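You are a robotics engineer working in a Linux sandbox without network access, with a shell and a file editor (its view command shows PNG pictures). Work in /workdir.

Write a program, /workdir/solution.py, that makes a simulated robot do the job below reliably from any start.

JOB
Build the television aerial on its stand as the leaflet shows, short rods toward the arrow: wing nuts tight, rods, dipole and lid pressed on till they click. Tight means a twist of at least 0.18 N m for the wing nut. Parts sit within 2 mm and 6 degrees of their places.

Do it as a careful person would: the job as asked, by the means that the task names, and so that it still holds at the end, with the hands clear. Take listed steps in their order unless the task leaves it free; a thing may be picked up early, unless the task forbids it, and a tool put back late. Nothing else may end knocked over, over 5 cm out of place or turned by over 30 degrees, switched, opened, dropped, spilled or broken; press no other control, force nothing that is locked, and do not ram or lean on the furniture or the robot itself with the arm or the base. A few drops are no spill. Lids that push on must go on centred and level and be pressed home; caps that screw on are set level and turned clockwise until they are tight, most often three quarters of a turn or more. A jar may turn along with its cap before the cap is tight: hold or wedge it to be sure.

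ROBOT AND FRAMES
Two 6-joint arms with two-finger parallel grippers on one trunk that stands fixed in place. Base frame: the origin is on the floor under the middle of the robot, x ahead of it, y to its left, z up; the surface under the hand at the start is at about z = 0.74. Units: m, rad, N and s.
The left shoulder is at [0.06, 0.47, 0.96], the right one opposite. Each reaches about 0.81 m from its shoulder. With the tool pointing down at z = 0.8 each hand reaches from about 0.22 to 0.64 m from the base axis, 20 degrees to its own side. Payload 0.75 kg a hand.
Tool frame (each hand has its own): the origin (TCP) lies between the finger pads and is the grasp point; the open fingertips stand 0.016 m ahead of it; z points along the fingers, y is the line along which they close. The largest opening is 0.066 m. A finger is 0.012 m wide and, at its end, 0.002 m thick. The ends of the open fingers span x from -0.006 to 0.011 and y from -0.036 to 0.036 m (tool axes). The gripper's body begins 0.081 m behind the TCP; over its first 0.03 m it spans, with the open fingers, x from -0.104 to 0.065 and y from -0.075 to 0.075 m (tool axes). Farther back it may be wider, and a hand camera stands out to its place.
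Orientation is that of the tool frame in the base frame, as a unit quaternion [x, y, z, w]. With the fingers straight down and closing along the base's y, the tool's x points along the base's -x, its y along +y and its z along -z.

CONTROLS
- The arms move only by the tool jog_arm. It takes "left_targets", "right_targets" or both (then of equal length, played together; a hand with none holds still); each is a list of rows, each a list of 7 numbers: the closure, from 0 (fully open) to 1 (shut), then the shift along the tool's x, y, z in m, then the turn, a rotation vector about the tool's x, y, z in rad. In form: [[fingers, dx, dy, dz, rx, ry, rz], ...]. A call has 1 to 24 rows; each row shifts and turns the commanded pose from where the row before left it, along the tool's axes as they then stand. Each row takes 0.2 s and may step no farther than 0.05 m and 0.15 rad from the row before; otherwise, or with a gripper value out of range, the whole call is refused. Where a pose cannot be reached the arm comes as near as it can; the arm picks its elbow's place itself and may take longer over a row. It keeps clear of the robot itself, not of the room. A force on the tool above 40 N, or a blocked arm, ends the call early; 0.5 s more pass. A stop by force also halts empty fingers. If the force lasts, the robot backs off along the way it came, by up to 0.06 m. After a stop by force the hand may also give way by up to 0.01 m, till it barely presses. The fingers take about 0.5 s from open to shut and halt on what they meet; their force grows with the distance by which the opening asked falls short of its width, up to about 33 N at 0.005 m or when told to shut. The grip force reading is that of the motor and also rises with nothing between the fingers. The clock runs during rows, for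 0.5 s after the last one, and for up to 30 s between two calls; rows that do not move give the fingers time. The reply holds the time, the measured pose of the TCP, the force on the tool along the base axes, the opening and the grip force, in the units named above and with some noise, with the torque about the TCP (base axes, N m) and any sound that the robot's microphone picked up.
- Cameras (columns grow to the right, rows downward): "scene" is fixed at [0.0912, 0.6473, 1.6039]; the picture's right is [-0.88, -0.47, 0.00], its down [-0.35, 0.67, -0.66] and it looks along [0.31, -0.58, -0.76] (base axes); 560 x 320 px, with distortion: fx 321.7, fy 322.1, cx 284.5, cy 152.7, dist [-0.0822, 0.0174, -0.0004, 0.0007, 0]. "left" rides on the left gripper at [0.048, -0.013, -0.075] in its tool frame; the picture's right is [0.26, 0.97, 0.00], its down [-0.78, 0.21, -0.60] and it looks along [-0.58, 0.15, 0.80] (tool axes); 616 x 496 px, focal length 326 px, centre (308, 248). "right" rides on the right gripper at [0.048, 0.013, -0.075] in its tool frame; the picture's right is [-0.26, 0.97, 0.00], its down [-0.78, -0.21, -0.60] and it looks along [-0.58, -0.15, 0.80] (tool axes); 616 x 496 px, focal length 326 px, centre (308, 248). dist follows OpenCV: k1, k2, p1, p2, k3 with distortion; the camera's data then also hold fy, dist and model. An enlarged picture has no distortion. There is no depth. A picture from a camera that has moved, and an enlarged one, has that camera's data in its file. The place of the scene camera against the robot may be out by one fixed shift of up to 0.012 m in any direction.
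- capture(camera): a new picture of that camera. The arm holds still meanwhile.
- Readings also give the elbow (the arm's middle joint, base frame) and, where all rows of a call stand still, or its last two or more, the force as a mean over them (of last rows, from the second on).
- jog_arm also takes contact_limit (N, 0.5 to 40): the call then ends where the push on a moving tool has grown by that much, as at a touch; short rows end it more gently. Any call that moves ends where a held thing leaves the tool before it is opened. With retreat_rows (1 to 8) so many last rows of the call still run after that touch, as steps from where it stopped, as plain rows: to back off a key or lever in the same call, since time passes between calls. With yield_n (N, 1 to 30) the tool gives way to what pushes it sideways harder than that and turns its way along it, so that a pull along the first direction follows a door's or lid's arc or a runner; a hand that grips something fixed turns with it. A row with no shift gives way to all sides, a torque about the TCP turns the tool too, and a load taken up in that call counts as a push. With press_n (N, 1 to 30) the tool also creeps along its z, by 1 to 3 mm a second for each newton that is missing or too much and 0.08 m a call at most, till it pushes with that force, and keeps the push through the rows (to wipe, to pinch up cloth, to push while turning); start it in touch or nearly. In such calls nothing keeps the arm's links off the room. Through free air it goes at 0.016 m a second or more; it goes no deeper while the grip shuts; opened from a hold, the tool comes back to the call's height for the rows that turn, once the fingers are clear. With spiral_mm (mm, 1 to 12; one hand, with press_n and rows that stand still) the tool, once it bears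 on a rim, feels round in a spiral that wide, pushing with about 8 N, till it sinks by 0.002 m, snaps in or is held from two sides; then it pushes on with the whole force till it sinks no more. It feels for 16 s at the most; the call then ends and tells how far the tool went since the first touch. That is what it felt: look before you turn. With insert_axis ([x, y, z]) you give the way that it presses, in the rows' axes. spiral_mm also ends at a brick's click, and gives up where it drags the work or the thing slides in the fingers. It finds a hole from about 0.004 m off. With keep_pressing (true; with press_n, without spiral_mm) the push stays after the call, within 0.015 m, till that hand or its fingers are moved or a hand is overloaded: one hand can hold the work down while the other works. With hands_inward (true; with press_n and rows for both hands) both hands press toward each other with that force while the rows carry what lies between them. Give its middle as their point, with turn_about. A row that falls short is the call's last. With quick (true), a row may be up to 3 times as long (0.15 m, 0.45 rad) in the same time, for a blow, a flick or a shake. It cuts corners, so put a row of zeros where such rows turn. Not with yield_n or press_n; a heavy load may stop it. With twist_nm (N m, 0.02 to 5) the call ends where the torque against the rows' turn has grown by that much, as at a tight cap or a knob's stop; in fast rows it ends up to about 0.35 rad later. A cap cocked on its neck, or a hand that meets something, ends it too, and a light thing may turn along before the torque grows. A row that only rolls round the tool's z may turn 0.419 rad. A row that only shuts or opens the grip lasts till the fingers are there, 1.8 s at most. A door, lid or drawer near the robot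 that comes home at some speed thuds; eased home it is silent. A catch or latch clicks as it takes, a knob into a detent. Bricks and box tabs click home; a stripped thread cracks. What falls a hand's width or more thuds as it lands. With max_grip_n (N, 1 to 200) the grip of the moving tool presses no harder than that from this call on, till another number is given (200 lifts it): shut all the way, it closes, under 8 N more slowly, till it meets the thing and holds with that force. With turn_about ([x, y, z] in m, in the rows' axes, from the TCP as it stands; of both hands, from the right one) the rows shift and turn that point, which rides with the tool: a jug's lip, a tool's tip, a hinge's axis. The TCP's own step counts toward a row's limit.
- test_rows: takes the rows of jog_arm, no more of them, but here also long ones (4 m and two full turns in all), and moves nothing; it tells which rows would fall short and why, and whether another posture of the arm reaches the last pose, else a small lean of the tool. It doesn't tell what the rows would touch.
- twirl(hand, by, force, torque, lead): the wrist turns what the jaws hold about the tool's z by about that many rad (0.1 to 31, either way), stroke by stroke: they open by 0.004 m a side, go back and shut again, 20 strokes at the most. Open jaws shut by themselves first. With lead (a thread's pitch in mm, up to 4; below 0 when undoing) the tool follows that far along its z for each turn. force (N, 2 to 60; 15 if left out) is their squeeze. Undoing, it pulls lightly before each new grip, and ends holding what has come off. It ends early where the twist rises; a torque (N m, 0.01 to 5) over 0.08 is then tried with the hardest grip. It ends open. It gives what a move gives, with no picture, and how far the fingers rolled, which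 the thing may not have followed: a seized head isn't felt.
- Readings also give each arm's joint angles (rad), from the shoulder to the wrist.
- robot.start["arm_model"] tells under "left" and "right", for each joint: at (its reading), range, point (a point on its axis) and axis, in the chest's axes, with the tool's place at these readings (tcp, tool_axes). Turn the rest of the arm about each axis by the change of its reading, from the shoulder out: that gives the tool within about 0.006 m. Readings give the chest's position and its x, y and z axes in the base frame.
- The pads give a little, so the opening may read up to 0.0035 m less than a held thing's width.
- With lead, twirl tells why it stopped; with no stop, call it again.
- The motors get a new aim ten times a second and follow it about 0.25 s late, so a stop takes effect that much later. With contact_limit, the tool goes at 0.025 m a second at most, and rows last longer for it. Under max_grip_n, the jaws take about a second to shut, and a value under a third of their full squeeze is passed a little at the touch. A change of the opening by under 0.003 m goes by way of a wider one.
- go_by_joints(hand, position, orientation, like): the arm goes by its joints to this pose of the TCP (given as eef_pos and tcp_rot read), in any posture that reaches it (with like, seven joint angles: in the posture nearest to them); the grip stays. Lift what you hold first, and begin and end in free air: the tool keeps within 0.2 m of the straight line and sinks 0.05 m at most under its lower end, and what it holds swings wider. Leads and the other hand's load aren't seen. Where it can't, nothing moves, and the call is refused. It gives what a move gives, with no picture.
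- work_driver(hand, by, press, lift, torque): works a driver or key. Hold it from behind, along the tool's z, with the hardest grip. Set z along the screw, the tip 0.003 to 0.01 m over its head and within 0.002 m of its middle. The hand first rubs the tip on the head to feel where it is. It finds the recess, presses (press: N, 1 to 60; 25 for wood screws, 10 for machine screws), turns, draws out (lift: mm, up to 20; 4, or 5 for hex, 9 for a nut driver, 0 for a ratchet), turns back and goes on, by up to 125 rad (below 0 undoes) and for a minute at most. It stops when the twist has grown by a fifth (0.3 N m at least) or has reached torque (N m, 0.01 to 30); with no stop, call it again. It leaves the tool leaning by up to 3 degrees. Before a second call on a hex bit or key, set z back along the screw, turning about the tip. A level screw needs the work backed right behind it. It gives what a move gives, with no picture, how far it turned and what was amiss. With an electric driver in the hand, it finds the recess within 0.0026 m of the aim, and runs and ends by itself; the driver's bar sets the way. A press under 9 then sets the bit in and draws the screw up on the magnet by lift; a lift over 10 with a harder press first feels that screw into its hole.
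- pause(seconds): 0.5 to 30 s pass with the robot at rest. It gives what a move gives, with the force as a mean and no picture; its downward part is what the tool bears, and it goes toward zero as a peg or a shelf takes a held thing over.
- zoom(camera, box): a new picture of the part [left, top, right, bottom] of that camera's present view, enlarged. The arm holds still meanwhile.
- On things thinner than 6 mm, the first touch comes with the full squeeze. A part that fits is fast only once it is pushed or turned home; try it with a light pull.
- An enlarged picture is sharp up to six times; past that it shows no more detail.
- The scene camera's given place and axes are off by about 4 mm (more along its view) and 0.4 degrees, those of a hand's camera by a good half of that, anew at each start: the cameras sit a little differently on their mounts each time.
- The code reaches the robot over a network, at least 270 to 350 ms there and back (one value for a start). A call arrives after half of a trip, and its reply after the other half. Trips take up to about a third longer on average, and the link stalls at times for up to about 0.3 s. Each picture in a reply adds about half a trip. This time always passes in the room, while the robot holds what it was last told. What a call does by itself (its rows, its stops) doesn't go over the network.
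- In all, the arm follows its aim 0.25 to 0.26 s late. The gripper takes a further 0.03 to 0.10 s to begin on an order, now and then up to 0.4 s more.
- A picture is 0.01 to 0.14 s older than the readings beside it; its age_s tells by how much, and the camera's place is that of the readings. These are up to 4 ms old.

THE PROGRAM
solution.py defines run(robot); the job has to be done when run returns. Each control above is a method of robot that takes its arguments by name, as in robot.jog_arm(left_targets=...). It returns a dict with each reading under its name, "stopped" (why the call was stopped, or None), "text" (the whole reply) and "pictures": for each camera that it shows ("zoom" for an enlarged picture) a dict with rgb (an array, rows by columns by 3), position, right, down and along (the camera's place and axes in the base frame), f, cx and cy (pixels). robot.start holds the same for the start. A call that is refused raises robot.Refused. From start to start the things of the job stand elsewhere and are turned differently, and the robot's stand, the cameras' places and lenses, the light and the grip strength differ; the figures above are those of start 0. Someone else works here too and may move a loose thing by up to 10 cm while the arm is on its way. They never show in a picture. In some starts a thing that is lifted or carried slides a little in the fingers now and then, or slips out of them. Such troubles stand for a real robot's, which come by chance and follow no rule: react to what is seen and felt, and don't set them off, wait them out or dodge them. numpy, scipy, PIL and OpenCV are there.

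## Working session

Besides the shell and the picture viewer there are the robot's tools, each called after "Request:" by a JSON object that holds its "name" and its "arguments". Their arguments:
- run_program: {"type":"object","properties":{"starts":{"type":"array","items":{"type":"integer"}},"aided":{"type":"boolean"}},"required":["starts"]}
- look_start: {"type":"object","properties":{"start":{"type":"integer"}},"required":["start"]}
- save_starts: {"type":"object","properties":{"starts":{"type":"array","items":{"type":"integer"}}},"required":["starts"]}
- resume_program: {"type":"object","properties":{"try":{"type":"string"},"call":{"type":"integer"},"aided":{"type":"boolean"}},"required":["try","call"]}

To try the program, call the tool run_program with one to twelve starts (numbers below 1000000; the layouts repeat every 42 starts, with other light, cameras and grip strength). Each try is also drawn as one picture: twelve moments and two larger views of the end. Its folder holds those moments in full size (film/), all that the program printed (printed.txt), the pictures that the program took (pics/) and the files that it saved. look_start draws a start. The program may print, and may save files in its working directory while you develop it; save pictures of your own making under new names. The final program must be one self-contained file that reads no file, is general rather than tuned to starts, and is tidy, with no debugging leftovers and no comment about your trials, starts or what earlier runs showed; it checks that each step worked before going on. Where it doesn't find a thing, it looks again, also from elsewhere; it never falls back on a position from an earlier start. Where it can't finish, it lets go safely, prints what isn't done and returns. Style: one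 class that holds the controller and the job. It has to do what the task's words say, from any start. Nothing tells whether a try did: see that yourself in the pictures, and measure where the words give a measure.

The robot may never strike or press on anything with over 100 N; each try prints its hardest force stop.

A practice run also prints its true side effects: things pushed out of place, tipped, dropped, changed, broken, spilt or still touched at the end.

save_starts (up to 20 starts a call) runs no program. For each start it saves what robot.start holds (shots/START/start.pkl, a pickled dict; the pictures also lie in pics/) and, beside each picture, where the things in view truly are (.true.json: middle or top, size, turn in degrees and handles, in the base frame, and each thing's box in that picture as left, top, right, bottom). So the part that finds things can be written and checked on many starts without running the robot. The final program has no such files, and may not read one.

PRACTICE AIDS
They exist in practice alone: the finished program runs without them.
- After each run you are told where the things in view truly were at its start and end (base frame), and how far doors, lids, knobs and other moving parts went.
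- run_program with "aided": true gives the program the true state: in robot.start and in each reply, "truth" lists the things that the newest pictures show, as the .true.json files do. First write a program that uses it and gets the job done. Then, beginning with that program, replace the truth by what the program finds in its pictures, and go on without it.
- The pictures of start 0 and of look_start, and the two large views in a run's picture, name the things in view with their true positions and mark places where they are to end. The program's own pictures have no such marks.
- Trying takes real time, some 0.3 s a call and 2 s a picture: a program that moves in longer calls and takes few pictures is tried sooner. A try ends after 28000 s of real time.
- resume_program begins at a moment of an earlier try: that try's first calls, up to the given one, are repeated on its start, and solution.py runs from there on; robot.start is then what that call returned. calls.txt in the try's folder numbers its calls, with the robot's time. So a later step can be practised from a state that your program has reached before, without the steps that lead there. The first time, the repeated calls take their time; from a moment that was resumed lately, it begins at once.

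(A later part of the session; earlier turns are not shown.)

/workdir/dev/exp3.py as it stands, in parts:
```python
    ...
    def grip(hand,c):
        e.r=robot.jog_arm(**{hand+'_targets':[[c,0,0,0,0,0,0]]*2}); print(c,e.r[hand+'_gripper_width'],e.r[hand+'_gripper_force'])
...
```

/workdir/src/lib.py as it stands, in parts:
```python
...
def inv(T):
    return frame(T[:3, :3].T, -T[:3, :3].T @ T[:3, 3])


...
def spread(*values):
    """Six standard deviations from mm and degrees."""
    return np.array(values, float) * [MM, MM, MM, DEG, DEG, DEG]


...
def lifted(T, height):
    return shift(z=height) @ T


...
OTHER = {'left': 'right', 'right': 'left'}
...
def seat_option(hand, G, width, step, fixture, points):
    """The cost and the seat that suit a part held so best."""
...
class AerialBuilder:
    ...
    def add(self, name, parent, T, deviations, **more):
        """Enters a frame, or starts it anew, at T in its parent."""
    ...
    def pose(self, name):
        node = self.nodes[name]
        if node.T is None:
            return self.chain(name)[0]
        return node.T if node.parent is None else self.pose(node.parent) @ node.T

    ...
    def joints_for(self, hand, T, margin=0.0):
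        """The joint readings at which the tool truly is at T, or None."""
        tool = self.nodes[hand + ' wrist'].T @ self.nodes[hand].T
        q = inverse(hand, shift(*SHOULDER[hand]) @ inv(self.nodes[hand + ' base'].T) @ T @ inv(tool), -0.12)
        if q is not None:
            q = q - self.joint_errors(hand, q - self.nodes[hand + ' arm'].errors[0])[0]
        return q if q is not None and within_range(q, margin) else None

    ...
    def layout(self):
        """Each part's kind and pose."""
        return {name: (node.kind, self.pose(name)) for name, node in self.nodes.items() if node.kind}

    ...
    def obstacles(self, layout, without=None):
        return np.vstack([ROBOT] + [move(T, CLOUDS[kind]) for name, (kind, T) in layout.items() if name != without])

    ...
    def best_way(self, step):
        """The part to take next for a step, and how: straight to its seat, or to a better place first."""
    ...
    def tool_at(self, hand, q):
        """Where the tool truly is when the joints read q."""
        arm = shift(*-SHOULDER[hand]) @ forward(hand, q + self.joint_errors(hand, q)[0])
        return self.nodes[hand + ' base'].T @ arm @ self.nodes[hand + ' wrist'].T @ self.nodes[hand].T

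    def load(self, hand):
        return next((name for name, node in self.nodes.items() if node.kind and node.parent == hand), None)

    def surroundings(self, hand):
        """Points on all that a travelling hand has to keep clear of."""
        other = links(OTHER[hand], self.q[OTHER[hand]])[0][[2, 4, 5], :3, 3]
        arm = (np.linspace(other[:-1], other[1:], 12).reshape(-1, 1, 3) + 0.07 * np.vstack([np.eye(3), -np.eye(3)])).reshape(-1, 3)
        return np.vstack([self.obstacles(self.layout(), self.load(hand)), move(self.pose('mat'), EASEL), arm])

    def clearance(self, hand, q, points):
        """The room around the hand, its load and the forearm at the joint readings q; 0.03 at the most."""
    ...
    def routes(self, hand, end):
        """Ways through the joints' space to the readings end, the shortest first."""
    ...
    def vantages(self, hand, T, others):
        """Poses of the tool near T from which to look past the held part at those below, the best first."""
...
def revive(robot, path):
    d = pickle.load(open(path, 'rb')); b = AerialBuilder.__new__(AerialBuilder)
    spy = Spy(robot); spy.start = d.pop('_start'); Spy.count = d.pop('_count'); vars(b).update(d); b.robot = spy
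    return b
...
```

View /workdir/tmp/a.png

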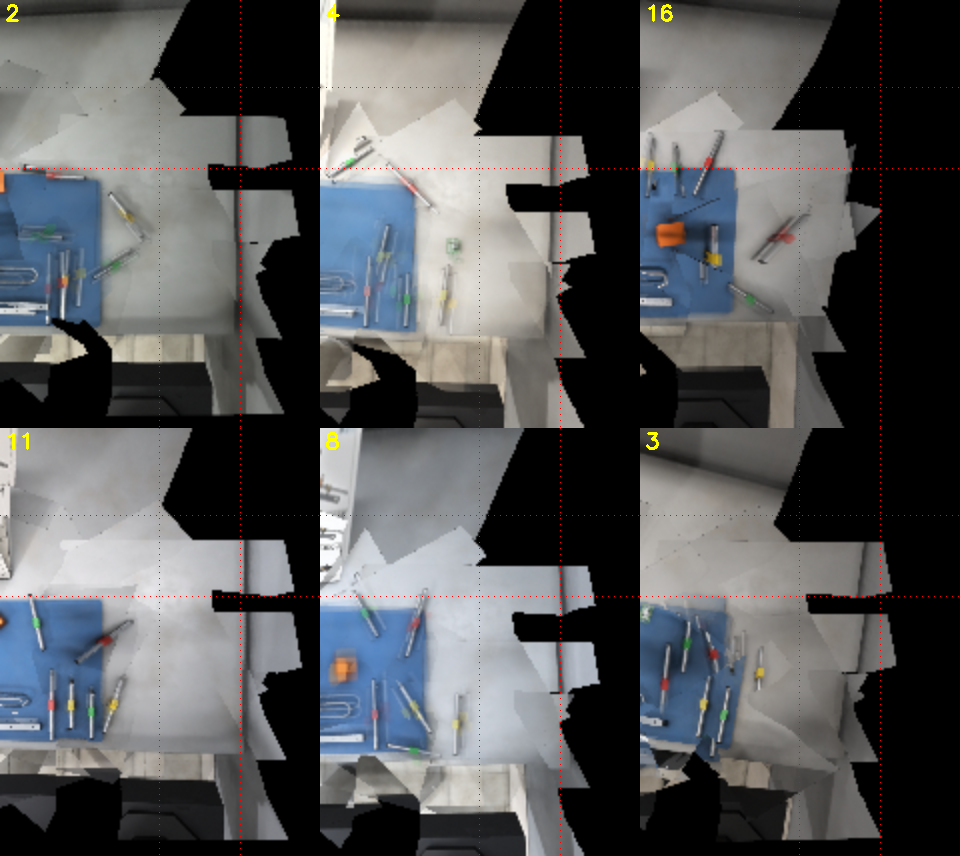

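```bash
cd /workdir; python - <<'EOF'
import json,glob
for n in range(20):
    f=glob.glob(f'/workdir/shots/{n}/pics/*scene.true.json')[0]; t=json.load(open(f)); t=t['things'] if isinstance(t,dict) else t
    print(n,[(x['centre'][:2],x['yaw']) for x in t if x['name']=='aerial stand'],end='; ')
EOF
cat > dev/p6.py <<'EOF'
import sys, os
os.chdir('/workdir/tmp')
exec(open('/workdir/src/lib.py').read())
def log(*a): print(*a)
class R: Refused=Exception; start=None
b=revive(R, '/workdir/runs/035_start13/state/0418_done nut 1.pkl')
step=b.steps[len(b.mounted)]; name,way=b.best_way(step); hand=way.hand
b.q[hand]=b.joints_for(hand,lifted(b.pose(name)@way.G,0.008)); b.add(name,hand,inv(way.G),spread(1,1,1,1,1,1)); b.reply=dict(b.reply); b.reply[hand+'_gripper_width']=way.grip.width; b.closure[hand]=1
pts=b.obstacles(b.layout(),name); cost,seat=seat_option(hand,way.G,way.grip.width,step,b.pose(step.on),pts)
T=b.vantages(hand,lifted(b.pose(step.on)@seat,step.first+0.025)@way.G,['boom'])[0]
end=b.joints_for(hand,T); points=b.surroundings(hand); print(b.q[hand],end, b.q[OTHER[hand]])
for stops in b.routes(hand,end):
    last=b.q[hand]; out=[]
    for s in stops:
        out.append([round(b.clearance(hand,last+(s-last)*k/6,points)*1e3) for k in range(1,7)]); last=s
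    print([round(b.tool_at(hand,s)[2,3],2) for s in stops],out)
EOF
OMP_NUM_THREADS=1 python dev/p6.py 2>&1 | cut -c1-220
```

```text
0 [([0.506, -0.027], -91.0)]; 1 [([0.51, 0.015], -90.0)]; 2 [([0.46, 0.115], -90.0)]; 3 [([0.46, 0.015], -90.0)]; 4 [([0.51, 0.065], -90.0)]; 5 [([0.46, 0.015], -90.0)]; 6 [([0.505, 0.075], -91.0)]; 7 [([0.508, 0.077], -91.0)]; 8 [([0.51, 0.065], -90.0)]; 9 [([0.46, 0.015], -90.0)]; 10 [([0.51, 0.015], -90.0)]; 11 [([0.46, 0.115], -90.0)]; 12 [([0.443, 0.035], 92.0)]; 13 [([0.452, 0.124], -90.0)]; 14 [([0.51, -0.035], -90.0)]; 15 [([0.482, -0.015], -99.0)]; 16 [([0.51, -0.085], -90.0)]; 17 [([0.46, 0.115], -90.0)]; 18 [([0.51, 0.015], -90.0)]; 19 [([0.51, 0.065], -90.0)];    vantages [(0.75, [-0.0, 30.0, 0.0]), (0.76, [30.0, -30.0, 0.0]), (0.79, [0.0, -30.0, 0.0]), (0.83, [30.0, -30.0, 25.0])] plain 3.0
[ 1.11  0.93  1.   -0.19  1.13  1.1 ] [ 0.51  0.37  1.58 -0.19  1.22  2.07] [-0.11 -0.18  1.55 -0.    1.65 -0.01]
[np.float64(0.91)] [[23, 1, -6, -3, 10, 9]]
[np.float64(0.79), np.float64(0.85), np.float64(0.91), np.float64(0.91), np.float64(0.91)] [[14, 14, 14, 14, 14, 14], [25, 30, 30, 30, 30, 30], [14, 7, -1, -1, 19, 9], [9, 9, 9, 9, 9, 9], [9, 9, 9, 9, 9, 9]]
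[np.float64(0.84), np.float64(0.85), np.float64(0.91), np.float64(0.91), np.float64(0.91)] [[23, 30, 30, 30, 30, 30], [30, 30, 30, 30, 30, 30], [19, 7, -1, -1, 18, 9], [9, 9, 9, 9, 9, 9], [9, 9, 9, 9, 9, 9]]
[np.float64(0.79), np.float64(0.85), np.float64(0.95), np.float64(0.95), np.float64(0.91)] [[14, 14, 14, 14, 14, 14], [25, 30, 30, 30, 30, 30], [15, 10, 7, 23, 30, 0], [0, 0, 0, 0, 0, 0], [-1, -2, -2, 2, 10, 9]]
[np.float64(0.84), np.float64(0.85), np.float64(0.95), np.float64(0.95), np.float64(0.91)] [[23, 30, 30, 30, 30, 30], [30, 30, 30, 30, 30, 30], [20, 13, 6, 23, 30, 0], [0, 0, 0, 0, 0, 0], [-1, -2, -2, 2, 10, 9]]
[np.float64(0.85), np.float64(0.85), np.float64(0.91), np.float64(0.91), np.float64(0.91)] [[25, 30, 30, 30, 30, 30], [30, 30, 30, 30, 30, 30], [30, 30, -2, 2, 14, -1], [-1, -4, -6, -2, 3, 9], [9, 9, 9, 9, 9, 9]]
[np.float64(0.79), np.float64(0.9), np.float64(0.91), np.float64(0.91), np.float64(0.91)] [[14, 14, 14, 14, 14, 14], [30, 30, 30, 30, 30, 30], [30, 21, 4, 4, 26, 9], [9, 9, 9, 9, 9, 9], [9, 9, 9, 9, 9, 9]]
[np.float64(0.84), np.float64(0.9), np.float64(0.91), np.float64(0.91), np.float64(0.91)] [[23, 30, 30, 30, 30, 30], [30, 30, 30, 30, 30, 30], [30, 21, 4, 4, 26, 9], [9, 9, 9, 9, 9, 9], [9, 9, 9, 9, 9, 9]]
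[np.float64(0.79), np.float64(0.9), np.float64(0.95), np.float64(0.95), np.float64(0.91)] [[14, 14, 14, 14, 14, 14], [30, 30, 30, 30, 30, 30], [30, 30, 30, 30, 30, 0], [0, 0, 0, 0, 0, 0], [-1, -2, -2, 2, 10, 9]]
[np.float64(0.84), np.float64(0.9), np.float64(0.95), np.float64(0.95), np.float64(0.91)] [[23, 30, 30, 30, 30, 30], [30, 30, 30, 30, 30, 30], [30, 30, 29, 30, 30, 0], [0, 0, 0, 0, 0, 0], [-1, -2, -2, 2, 10, 9]]
[np.float64(0.9), np.float64(0.9), np.float64(0.91), np.float64(0.91), np.float64(0.91)] [[30, 30, 30, 30, 30, 30], [30, 30, 30, 30, 30, 30], [30, 30, 17, 17, 19, -1], [-1, -4, -6, -2, 3, 9], [9, 9, 9, 9, 9, 9]]
[np.float64(0.79), np.float64(0.95), np.float64(0.95), np.float64(0.91), np.float64(0.91)] [[14, 14, 14, 14, 14, 14], [30, 30, 30, 30, 30, 30], [30, 30, 30, 30, 30, 0], [-2, -3, -2, 4, 9, 9], [9, 9, 9, 9, 9, 9]]
[np.float64(0.84), np.float64(0.95), np.float64(0.95), np.float64(0.91), np.float64(0.91)] [[23, 30, 30, 30, 30, 30], [30, 30, 30, 30, 30, 30], [30, 30, 30, 30, 30, 0], [-2, -3, -2, 4, 9, 9], [9, 9, 9, 9, 9, 9]]
[np.float64(0.79), np.float64(0.95), np.float64(0.95), np.float64(0.95), np.float64(0.91)] [[14, 14, 14, 14, 14, 14], [30, 30, 30, 30, 30, 30], [30, 30, 30, 30, 30, 0], [0, 0, 0, 0, 0, 0], [-1, -2, -2, 2, 10, 9]]
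[np.float64(0.84), np.float64(0.95), np.float64(0.95), np.float64(0.95), np.float64(0.91)] [[23, 30, 30, 30, 30, 30], [30, 30, 30, 30, 30, 30], [30, 30, 30, 30, 30, 0], [0, 0, 0, 0, 0, 0], [-1, -2, -2, 2, 10, 9]]
[np.float64(0.95), np.float64(0.95), np.float64(0.95), np.float64(0.95), np.float64(0.91)] [[30, 30, 30, 30, 30, 30], [30, 30, 30, 30, 30, 30], [30, 30, 30, 30, 15, 1], [3, 4, 3, 3, -1, 0], [-2, -3, -2, 4, 9, 9]]
[np.float64(0.79), np.float64(1.0), np.float64(1.0), np.float64(0.91), np.float64(0.91)] [[14, 14, 14, 14, 14, 14], [30, 30, 30, 30, 30, 30], [30, 30, 30, 30, 30, 30], [20, 4, -1, -3, 3, 9], [9, 9, 9, 9, 9, 9]]
[np.float64(0.84), np.float64(1.0), np.float64(1.0), np.float64(0.91), np.float64(0.91)] [[23, 30, 30, 30, 30, 30], [30, 30, 30, 30, 30, 30], [30, 30, 30, 30, 30, 30], [20, 4, -1, -3, 3, 9], [9, 9, 9, 9, 9, 9]]
[np.float64(0.79), np.float64(1.0), np.float64(1.0), np.float64(0.95), np.float64(0.91)] [[14, 14, 14, 14, 14, 14], [30, 30, 30, 30, 30, 30], [30, 30, 30, 30, 30, 30], [29, 21, 14, 6, 0, 0], [-1, -2, -2, 2, 10, 9]]
[np.float64(0.84), np.float64(1.0), np.float64(1.0), np.float64(0.95), np.float64(0.91)] [[23, 30, 30, 30, 30, 30], [30, 30, 30, 30, 30, 30], [30, 30, 30, 30, 30, 30], [29, 21, 14, 6, 0, 0], [-1, -2, -2, 2, 10, 9]]
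[np.float64(1.0), np.float64(1.0), np.float64(1.0), np.float64(1.0), np.float64(0.91)] [[30, 30, 30, 30, 30, 30], [30, 30, 30, 30, 30, 30], [30, 30, 30, 30, 30, 30], [30, 30, 30, 30, 30, 30], [20, 4, -1, -3, 3, 9]]
[np.float64(0.79), np.float64(1.06), np.float64(1.06), np.float64(0.91), np.float64(0.91)] [[14, 14, 14, 14, 14, 14], [30, 30, 30, 30, 30, 30], [30, 30, 30, 30, 30, 30], [30, 30, 18, -1, -3, 9], [9, 9, 9, 9, 9, 9]]
[np.float64(0.84), np.float64(1.06), np.float64(1.06), np.float64(0.91), np.float64(0.91)] [[23, 30, 30, 30, 30, 30], [30, 30, 30, 30, 30, 30], [30, 30, 30, 30, 30, 30], [30, 30, 18, -1, -3, 9], [9, 9, 9, 9, 9, 9]]
[np.float64(0.79), np.float64(1.06), np.float64(1.06), np.float64(0.95), np.float64(0.91)] [[14, 14, 14, 14, 14, 14], [30, 30, 30, 30, 30, 30], [30, 30, 30, 30, 30, 30], [30, 30, 30, 26, 9, 0], [-1, -2, -2, 2, 10, 9]]
[np.float64(0.84), np.float64(1.06), np.float64(1.06), np.float64(0.95), np.float64(0.91)] [[23, 30, 30, 30, 30, 30], [30, 30, 30, 30, 30, 30], [30, 30, 30, 30, 30, 30], [30, 30, 30, 26, 9, 0], [-1, -2, -2, 2, 10, 9]]
[np.float64(1.06), np.float64(1.06), np.float64(1.06), np.float64(1.06), np.float64(0.91)] [[30, 30, 30, 30, 30, 30], [30, 30, 30, 30, 30, 30], [30, 30, 30, 30, 30, 30], [30, 30, 30, 30, 30, 30], [30, 30, 18, -1, -3, 9]]
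```

```bash
cd /workdir; grep -h "travel" runs/035*/log.txt | awk '$6<0 {print $6, $7,$8,$9}' | sort -n | tr '\n' ';'; grep -h "travel" runs/035*/log.txt | wc -l; echo; for s in 2 3 4 6 8 11 13 16; do echo "$s: $(grep -E 'PECK|CHECKPOINT set' runs/035_start$s/log.txt | awk '/PECK/ {n++} /set/ {printf "%s:%d ", $4, n; n=0}')"; done; grep -h "PLACED\|^.*\] take" runs/035*/log.txt | grep PLACED | grep -v "reflector\|red\|yellow\|green" | cut -c1-100
```

```text
-21 [12. 9.] ;-21 [12. 9.] ;-21 [12. 9.] ;-21 [12. 9.] ;-13 [-0. 22.] ;-13 [-18. 22.] ;-12 [ 8. 19.];-9 [ 3. 22.];-7 [ 9. 17.];-7 [21. -4.] ;-6 [23. 19.] ;-5 [ 6. 17.];-5 [23. 15.] ;-5 [30. 15.] ;-4 [ 6. 18.];-4 [ 9. 22.];-4 [10. 25.] ;-4 [14. 30.] ;-4 [17. 22.] ;-3 [ 4. 30.];-3 [16. 30.] ;-2 [ 7. 10.];-2 [10. 13.] ;-2 [13. 17.] ;-2 [19. 30.] ;-1 [ 7. 25.];-1 [12. 21.] ;-1 [13. 24.] ;-1 [13. 26.] ;-1 [22. 16.] ;-1 [23. 10.] ;-1 [30. 17.] ;   ;   ;926

2: boom:1 clamp:4 nut:2 nut:2 bracket:1 nut:7 
3: boom:1 clamp:6 nut:2 nut:2 bracket:1 nut:2 
4: boom:1 clamp:4 nut:2 nut:2 bracket:1 nut:2 
6: boom:1 clamp:1 nut:2 nut:2 bracket:1 nut:2 
8: boom:1 clamp:1 nut:3 nut:7 nut:9 
11: boom:1 clamp:1 nut:3 nut:2 bracket:1 nut:2 
13: boom:1 clamp:1 nut:2 nut:2 bracket:1 nut:2 reflector:1 reflector:1 reflector:1 red:1 yellow:1 yellow:3 green:1 green:1 
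16: boom:3 clamp:1 nut:2 nut:2 bracket:1 nut:2 dipole:17 
[101] PLACED boom True [0.2 0.3 0.8 1.1 0.2 0. ] False
[131] PLACED clamp True [ 0.5  0.3  0.3 -0.2  0.5  0. ] False
[371] PLACED bracket True [ 0.4  0.2 -0.1 -0.2  0.1 -0. ] False
[88] PLACED boom True [-0.6 -0.3  0.5  1.1  0.2 -0. ] False
[120] PLACED clamp True [-1.  -0.2  0.3  0.7 -0.1 -0. ] False
[311] PLACED bracket True [ 0.2  0.1 -0.3 -0.2  0.1 -0. ] False
[147] PLACED boom True [ 0.6  0.2  0.5 -1.2  0.1  0. ] False
[180] PLACED clamp True [ 0.1  0.1  0.5 -0.2  0.1  0. ] False
[421] PLACED bracket True [ 0.1  0.2 -1.5 -0.2 -0.2  0.1] False
[941] PLACED dipole False [0. 0. 0. 0. 0. 0.] False
[85] PLACED boom True [-0.1  0.8  1.3  1.7  0.3  0.2] False
[151] PLACED clamp True [-0.7 -0.3  1.5 -0.   1.8  0.2] False
[348] PLACED bracket True [ 0.2  0.3 -1.1  0.2 -0.1  0.2] False
[94] PLACED boom True [ 0.7  0.4 -0.1 -1.  -0.   0. ] False
[179] PLACED clamp True [ 0.4 -0.2  0.   0.6  1.5 -0. ] False
[395] PLACED bracket True [0.5 0.2 0.2 0.1 0.1 0.3] False
[116] PLACED boom True [ 0.7  0.5  0.5 -1.6 -0.3  0. ] False
[187] PLACED clamp True [ 0.2  1.4 -1.3  4.5  0.6 -0. ] False
[423] PLACED bracket True [ 0.2  0.2 -0.9  0.1 -0.2  0.2] False
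[89] PLACED boom True [ 0.7  0.7  0.  -1.3 -0.1  0.1] False
[157] PLACED clamp True [ 0.2  0.2 -0.2  1.8  0.4 -0.1] False
[369] PLACED bracket True [ 0.1  0.  -0.3 -0.1  0.1  0.1] False
[66] PLACED boom True [-0.4  0.4  1.4 -0.8 -0.7  0.1] False
[118] PLACED clamp True [ 0.4 -0.1 -0.4 -1.3 -2.2  0.4] False
```

```bash
cd /workdir; g() { awk -v a=$2 -v b=$3 '{n=substr($1,2)+0; if(n>=a && n<=b) print}' runs/035_start$1/log.txt | grep -v "fit\|wide\|settle" | sed -E 's/ M \[[^]]*\]//' | cut -c1-175; }; g 2 604 621; g 16 733 748; grep -E "^(61[6-9]|620) " runs/035_start2/trace.txt | cut -c1-200; grep -E "^(50[5-9]|510) " runs/035_start13/trace.txt | cut -c1-200
```

```text
[608] lower [ 0.2 -1.5 19.9  0.4  1.2 -0.3] F [0.8, -0.5, 1.3] w 0.053 32.6 lag [ -0.  -8. -14.  -5.  12.   6.] tool [459.4 250.7 879.5]
[609] lower [ 0.8  0.5 12.7  0.9  0.9  0.1] F [-2.6, 1.3, -0.6] w 0.053 33.1 lag [  0.  -5. -10.  -8.  10.   5.] tool [457.7 251.1 872.3]
[610] lower [ 1.1  0.5 10.9  1.   0.7  0.1] F [-3.9, 3.3, 2.9] w 0.053 33.6 lag [  0.  -6. -11.  -9.  17.   5.] tool [457.8 251.3 870.5]
[611] lower [-0.6  0.1  8.6  1.   1.1  0.2] F [-4.6, 4.5, 4.1] w 0.053 32.9 lag [  0.  -7. -12.  -7.  18.  10.] tool [458.2 249.8 868.2]
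[612] lower [-0.9 -1.7  8.3 -1.1  0.2 -0.1] F [-1.8, -0.4, 19.0] w 0.053 33.1 lag [ -1. -15. -19. -12.  28.  12.] tool [459.  249.1 867.8]
[613] push F [-4.5, 1.5, 18.6] w 0.053 33.0 lag [ -0. -19. -22. -13.  28.  12.] tool [459.  248.8 867.8]
[614] push F [-7.3, 3.9, 20.0] w 0.053 33.1 lag [  0. -23. -23. -16.  26.  10.] tool [459.  248.6 867.7]
[615] push F [-3.1, 0.9, 22.2] w 0.053 33.0 lag [  1. -27. -27. -17.  28.   8.] tool [458.7 248.4 867.7]
[616] push F [-2.3, 0.6, 22.1] w 0.053 32.9 lag [  2. -31. -29. -21.  28.  13.] tool [458.8 248.1 867.6]
[617] push F [-1.6, 0.2, 25.5] w 0.053 32.6 lag [  3. -34. -31. -25.  27.  13.] tool [458.9 247.9 867.5]
[617] PECK dipole [1.2 0. ] [-1.  -1.7  7.9 -1.4  0.4 -0.3] False -1.9
[618]    TRUTH {'name': 'folded dipole', 'centre': [0.46, 0.252, 0.852], 'yaw': 89.0, 'tilt': 0, 'foot_top_z': [0.838, 0.866]}
[619]    reply jog_arm None ['heard: pop']
[733] lower [-0.1  0.1 17.  -1.4  1.2  0. ] F [-4.6, 5.2, -0.9] w 0.0362 32.7 lag [  7.   5. -29.   5.  32.  -0.] tool [512.4  46.5 889.4]
[734] lower [-0.2  0.4 14.9 -1.4  1.3  0.1] F [-2.6, 1.2, 0.9] w 0.0362 32.5 lag [  7.   2. -30.   3.  36.   1.] tool [512.7  46.5 887.4]
[735] lower [-0.2  0.8 14.4 -1.3  1.4 -0.1] F [-2.4, 2.8, 4.7] w 0.0362 31.8 lag [  6.  -2. -30.  -4.  35.   3.] tool [513.   46.4 886.9]
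[736] lower [ 0.1  1.5 14.2 -1.3  1.2 -0.1] F [-3.1, 3.7, 7.1] w 0.0362 33.0 lag [  5.  -5. -31.  -7.  32.  -2.] tool [513.7  46.2 886.6]
[737] push F [-0.3, 1.1, 8.5] w 0.0362 32.1 lag [  4.  -9. -36. -11.  27.   7.] tool [514.2  45.8 886.5]
[738] push F [-2.7, 4.1, 10.3] w 0.0362 32.4 lag [  3. -14. -41.  -9.  25.   9.] tool [514.1  46.  886.3]
[739] push F [1.0, -2.2, 12.6] w 0.0362 32.5 lag [  3. -19. -46. -12.  23.  10.] tool [514.2  46.  886.3]
[740] push F [4.0, -5.4, 15.3] w 0.0362 32.9 lag [  4. -23. -49. -20.  21.  14.] tool [514.   46.2 886.2]
[741] push F [6.4, -6.5, 18.8] w 0.0362 32.6 lag [  3. -31. -49. -26.  15.  17.] tool [513.8  46.5 886.3]
[742] push F [2.7, -1.3, 20.6] w 0.0362 32.3 lag [  3. -36. -52. -29.  13.  17.] tool [513.7  46.9 886.1]
[743] push F [3.8, -3.2, 21.3] w 0.0362 32.2 lag [  3. -42. -55. -31.  13.  16.] tool [513.3  47.3 886.1]
[744] push F [5.4, -6.6, 23.8] w 0.0362 32.6 lag [  2. -47. -59. -32.  13.  17.] tool [513.1  47.8 885.9]
[744] PECK dipole [1.2 1.2] [ 0.3  1.8 13.5 -1.5  0.3  0.7] False -5.3
[745]    TRUTH {'name': 'folded dipole', 'centre': [0.518, 0.051, 0.852], 'yaw': -92.0, 'tilt': 1, 'foot_top_z': [0.837, 0.867]}
[746]    reply jog_arm None ['heard: pop']
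616 jog_arm {'left_targets': 2} 1234.0 [0.4606, 0.2448, 0.8682] [0.653, 0.583, 0.0, 1.412, -0.337, 1.337, -0.88] [-2.3, 0.6, 22.1] [0.23, 0.19, 0.12] 0.053
617 jog_arm {'left_targets': 2} 1236.0 [0.4606, 0.2446, 0.868] [0.653, 0.583, 0.0, 1.412, -0.339, 1.335, -0.88] [-1.6, 0.2, 25.5] [0.36, 0.25, 0.12] 0.053
618 capture {'camera': 'scene'} None
619 jog_arm {'left_targets': 2} 1239.8 [0.4604, 0.2422, 0.867] [0.656, 0.593, 0.0, 1.4, -0.337, 1.346, -0.876] [-4.8, 1.0, -3.7] [-0.05, -0.08, -0.07] 0.053
620 jog_arm {'left_targets': 2} 1241.8 [0.4609, 0.2433, 0.8784] [0.656, 0.578, 0.0, 1.386, -0.337, 1.375, -0.887] [-0.1, 0.0, -4.4] [-0.14, -0.09, -0.03] 0.053
505 jog_arm {'left_targets': 2} 1100.5 [0.4819, 0.3346, 0.915] [0.333, 0.346, 0.0, 1.592, -0.054, 1.178, 0.267] [4.9, -2.8, 23.8] [0.02, 0.24, -0.03] 0.0086
506 jog_arm {'left_targets': 2} 1101.8 [0.4818, 0.3346, 0.9147] [0.333, 0.346, 0.0, 1.593, -0.054, 1.178, 0.267] [4.2, -1.7, 22.4] [-0.04, 0.11, -0.05] 0.0086
507 capture {'camera': 'scene'} None
508 jog_arm {'left_targets': 2} 1103.4 [0.4819, 0.3346, 0.9162] [0.333, 0.346, 0.0, 1.588, -0.056, 1.185, 0.278] [-3.4, -0.2, -3.4] [-0.07, -0.11, -0.06] 0.0086
509 jog_arm {'left_targets': 1} 1104.6 [0.4833, 0.3357, 0.9169] [0.333, 0.344, 0.0, 1.587, -0.063, 1.182, 0.284] [2.0, -1.4, -1.2] [0.06, 0.13, -0.06] 0.0178
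510 jog_arm {'left_targets': 4} 1106.4 [0.4812, 0.337, 0.9515] [0.33, 0.311, 0.0, 1.518, -0.058, 1.299, 0.283] [0.5, 0.4, -3.6] [-0.01, -0.19, -0.02] 0.0178
```

```bash
cd /workdir; grep -h -A1 "PECK clamp" runs/035_start{2,3,4}/log.txt | grep -v "^--" | cut -c1-140;  g() { awk -v a=$2 -v b=$3 '{n=substr($1,2)+0; if(n>=a && n<=b) print}' runs/035_start$1/log.txt | grep -v "fit\|wide\|settle" | sed -E 's/ M \[[^]]*\]//' | cut -c1-175; }; g 13 489 507
```

```text
[110] PECK clamp [0. 0.] [ 0.4 -1.  12.2  0.6  0.5  0.1] False None
[111]    TRUTH {'name': 'boom clamp', 'centre': [0.463, 0.125, 0.856], 'yaw': -90.0, 'tilt': 1, 'foot_top_z': [0.85, 0.862]}
[121] PECK clamp [0. 0.] [-0.5  0.5 11.   0.6 -0.4  0.1] False 1.1
[122]    TRUTH {'name': 'boom clamp', 'centre': [0.462, 0.123, 0.855], 'yaw': -90.0, 'tilt': 1, 'foot_top_z': [0.849, 0.861]}
[131] PECK clamp [ 0.  -1.2] [ 0.  -2.3 11.9 -0.7  0.7  0.2] False -0.2
[132]    TRUTH {'name': 'boom clamp', 'centre': [0.465, 0.124, 0.856], 'yaw': -90.0, 'tilt': 2, 'foot_top_z': [0.85, 0.862]}
[145] PECK clamp [0.  1.2] [ 0.   1.1  0.9  0.8 -0.9 -0. ] False 11.4
[146]    TRUTH {'name': 'boom clamp', 'centre': [0.461, 0.124, 0.845], 'yaw': -90.0, 'tilt': 1, 'foot_top_z': [0.838, 0.852]}
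[118] PECK clamp [0. 0.] [ 0.3 -1.  11.   0.1 -0.2 -0. ] False None
[119]    TRUTH {'name': 'boom clamp', 'centre': [0.462, 0.023, 0.855], 'yaw': 90.0, 'tilt': 0, 'foot_top_z': [0.849, 0.861]}
[130] PECK clamp [0. 0.] [ 0.1 -1.  11.1  0.5 -0.5  0.2] False -0.2
[131]    TRUTH {'name': 'boom clamp', 'centre': [0.462, 0.023, 0.855], 'yaw': 90.0, 'tilt': 1, 'foot_top_z': [0.849, 0.862]}
[140] PECK clamp [ 0.  -1.2] [-0.8 -2.2 11.8 -0.2 -0.2  0. ] False -0.8
[141]    TRUTH {'name': 'boom clamp', 'centre': [0.463, 0.022, 0.856], 'yaw': 90.0, 'tilt': 0, 'foot_top_z': [0.85, 0.862]}
[151] PECK clamp [0.  1.2] [ 0.5 -0.1 10.3  0.4 -0.2  0.2] False 0.7
[152]    TRUTH {'name': 'boom clamp', 'centre': [0.461, 0.023, 0.855], 'yaw': 90.0, 'tilt': 1, 'foot_top_z': [0.849, 0.861]}
[161] PECK clamp [-1.2  0. ] [-1.5 -1.6 11.8 -0.1  0.1  0.4] False -0.7
[162]    TRUTH {'name': 'boom clamp', 'centre': [0.463, 0.021, 0.856], 'yaw': 90.0, 'tilt': 0, 'foot_top_z': [0.85, 0.862]}
[173] PECK clamp [1.2 0. ] [ 1.1 -0.4  0.2  0.9 -1.3 -0.1] False 10.7
[174]    TRUTH {'name': 'boom clamp', 'centre': [0.461, 0.024, 0.845], 'yaw': 90.0, 'tilt': 2, 'foot_top_z': [0.838, 0.851]}
[144] PECK clamp [0. 0.] [-0.4 -0.7 12.6 -1.1  2.3 -0.1] False None
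[145]    TRUTH {'name': 'boom clamp', 'centre': [0.513, 0.075, 0.856], 'yaw': 90.0, 'tilt': 0, 'foot_top_z': [0.85, 0.862]}
[154] PECK clamp [0. 0.] [-0.4  0.7  9.6 -0.7 -1.6 -0.2] False 2.6
[155]    TRUTH {'name': 'boom clamp', 'centre': [0.511, 0.074, 0.853], 'yaw': 90.0, 'tilt': 3, 'foot_top_z': [0.845, 0.861]}
[168] PECK clamp [ 0.  -1.2] [-1.4 -1.6 12.5 -0.1  0.3  0.2] False 0.1
[169]    TRUTH {'name': 'boom clamp', 'centre': [0.514, 0.073, 0.856], 'yaw': 90.0, 'tilt': 2, 'foot_top_z': [0.849, 0.862]}
[181] PECK clamp [0.  1.2] [-0.9  0.8  1.4  0.9 -0.2 -0.1] False 11.1
[182]    TRUTH {'name': 'boom clamp', 'centre': [0.511, 0.074, 0.845], 'yaw': 90.0, 'tilt': 3, 'foot_top_z': [0.838, 0.851]}
[489]    doubt [0.2 0.2 0.3 0.5 0.4 0.3] lean 1 room 0.0034210819044973905 in hand [ 0.3  0.4  1.4 -0.6  0.  -0.1]
[489] CHECKPOINT hover reflector 3 t 1080.7 cpu 231 wall 02:07:24
[494] lower [ 0.5  2.3 10.4  1.1 -1.   0.1] F [-2.6, 1.6, 1.9] w 0.0086 32.8 lag [ -4. -11.  -4.  -4.   1.  14.] tool [479.1 335.4 925.6]
[495] lower [-0.2 -0.5  6.4 -0.  -0.7  0.4] F [-2.1, 1.4, -0.3] w 0.0086 33.0 lag [-4. -9. -4. -4. -3. 22.] tool [476.9 336.  921.2]
[496] lower [-0.4 -0.3  2.8 -0.4 -0.5  0. ] F [-2.8, 0.8, 0.7] w 0.0086 33.2 lag [-4. -6. -6. -4.  8. 24.] tool [477.3 336.1 917.3]
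[497] lower [-0.   0.6  2.2 -0.3 -0.5 -0.2] F [-1.7, -0.4, 3.9] w 0.0086 33.3 lag [ -3. -11.  -7.  -6.   8.  20.] tool [478.1 335.6 916.8]
[498]    reply jog_arm None ['heard: snap']
[498] lower [ 0.4  0.2  1.2 -0.4 -0.5 -0.2] F [-2.6, 1.9, 8.5] w 0.0086 33.0 lag [ -2. -16.  -6.  -4.   7.  12.] tool [477.8 335.2 915.8]
[499] push F [0.0, -0.3, 16.0] w 0.0086 33.0 lag [ -2. -19. -10.  -4.   7.  13.] tool [477.9 335.2 915.7]
[500] push F [-0.6, 0.3, 14.3] w 0.0086 33.0 lag [ -2. -23. -13.  -4.   6.  14.] tool [477.9 335.3 915.6]
[501] push F [2.5, -0.9, 19.5] w 0.0086 33.4 lag [ -2. -26. -17.  -3.   5.  13.] tool [478.  335.3 915.6]
[502] push F [0.6, -1.3, 18.7] w 0.0086 32.9 lag [ -2. -30. -20.  -3.   5.  15.] tool [477.9 335.2 915.6]
[503] push F [4.1, -1.1, 22.4] w 0.0086 32.6 lag [ -2. -33. -24.  -2.   5.  14.] tool [478.  335.2 915.5]
[504] push F [1.9, -0.9, 20.4] w 0.0086 32.5 lag [ -2. -37. -26.  -2.   3.  15.] tool [477.9 335.3 915.2]
[505] push F [4.9, -2.8, 23.8] w 0.0086 33.0 lag [ -2. -41. -27.  -1.  -0.  14.] tool [477.8 335.3 914.6]
[506] push F [4.2, -1.7, 22.4] w 0.0086 33.1 lag [ -2. -44. -30.  -0.  -1.  13.] tool [477.7 335.3 914.3]
[506] PECK reflector 3 [0. 0.] [ 0.5  0.2 -0.2 -0.3 -0.7  0.1] False None
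[507]    TRUTH {'name': 'reflector rod', 'centre': [0.454, 0.337, 0.899], 'yaw': -90.0, 'tilt': 0, 'foot_top_z': [0.888, 0.911]}
[507]    TRUTH {'name': 'reflector rod', 'centre': [0.454, 0.361, 0.865], 'yaw': 90.0, 'tilt': 0, 'foot_top_z': [0.854, 0.877]}
```

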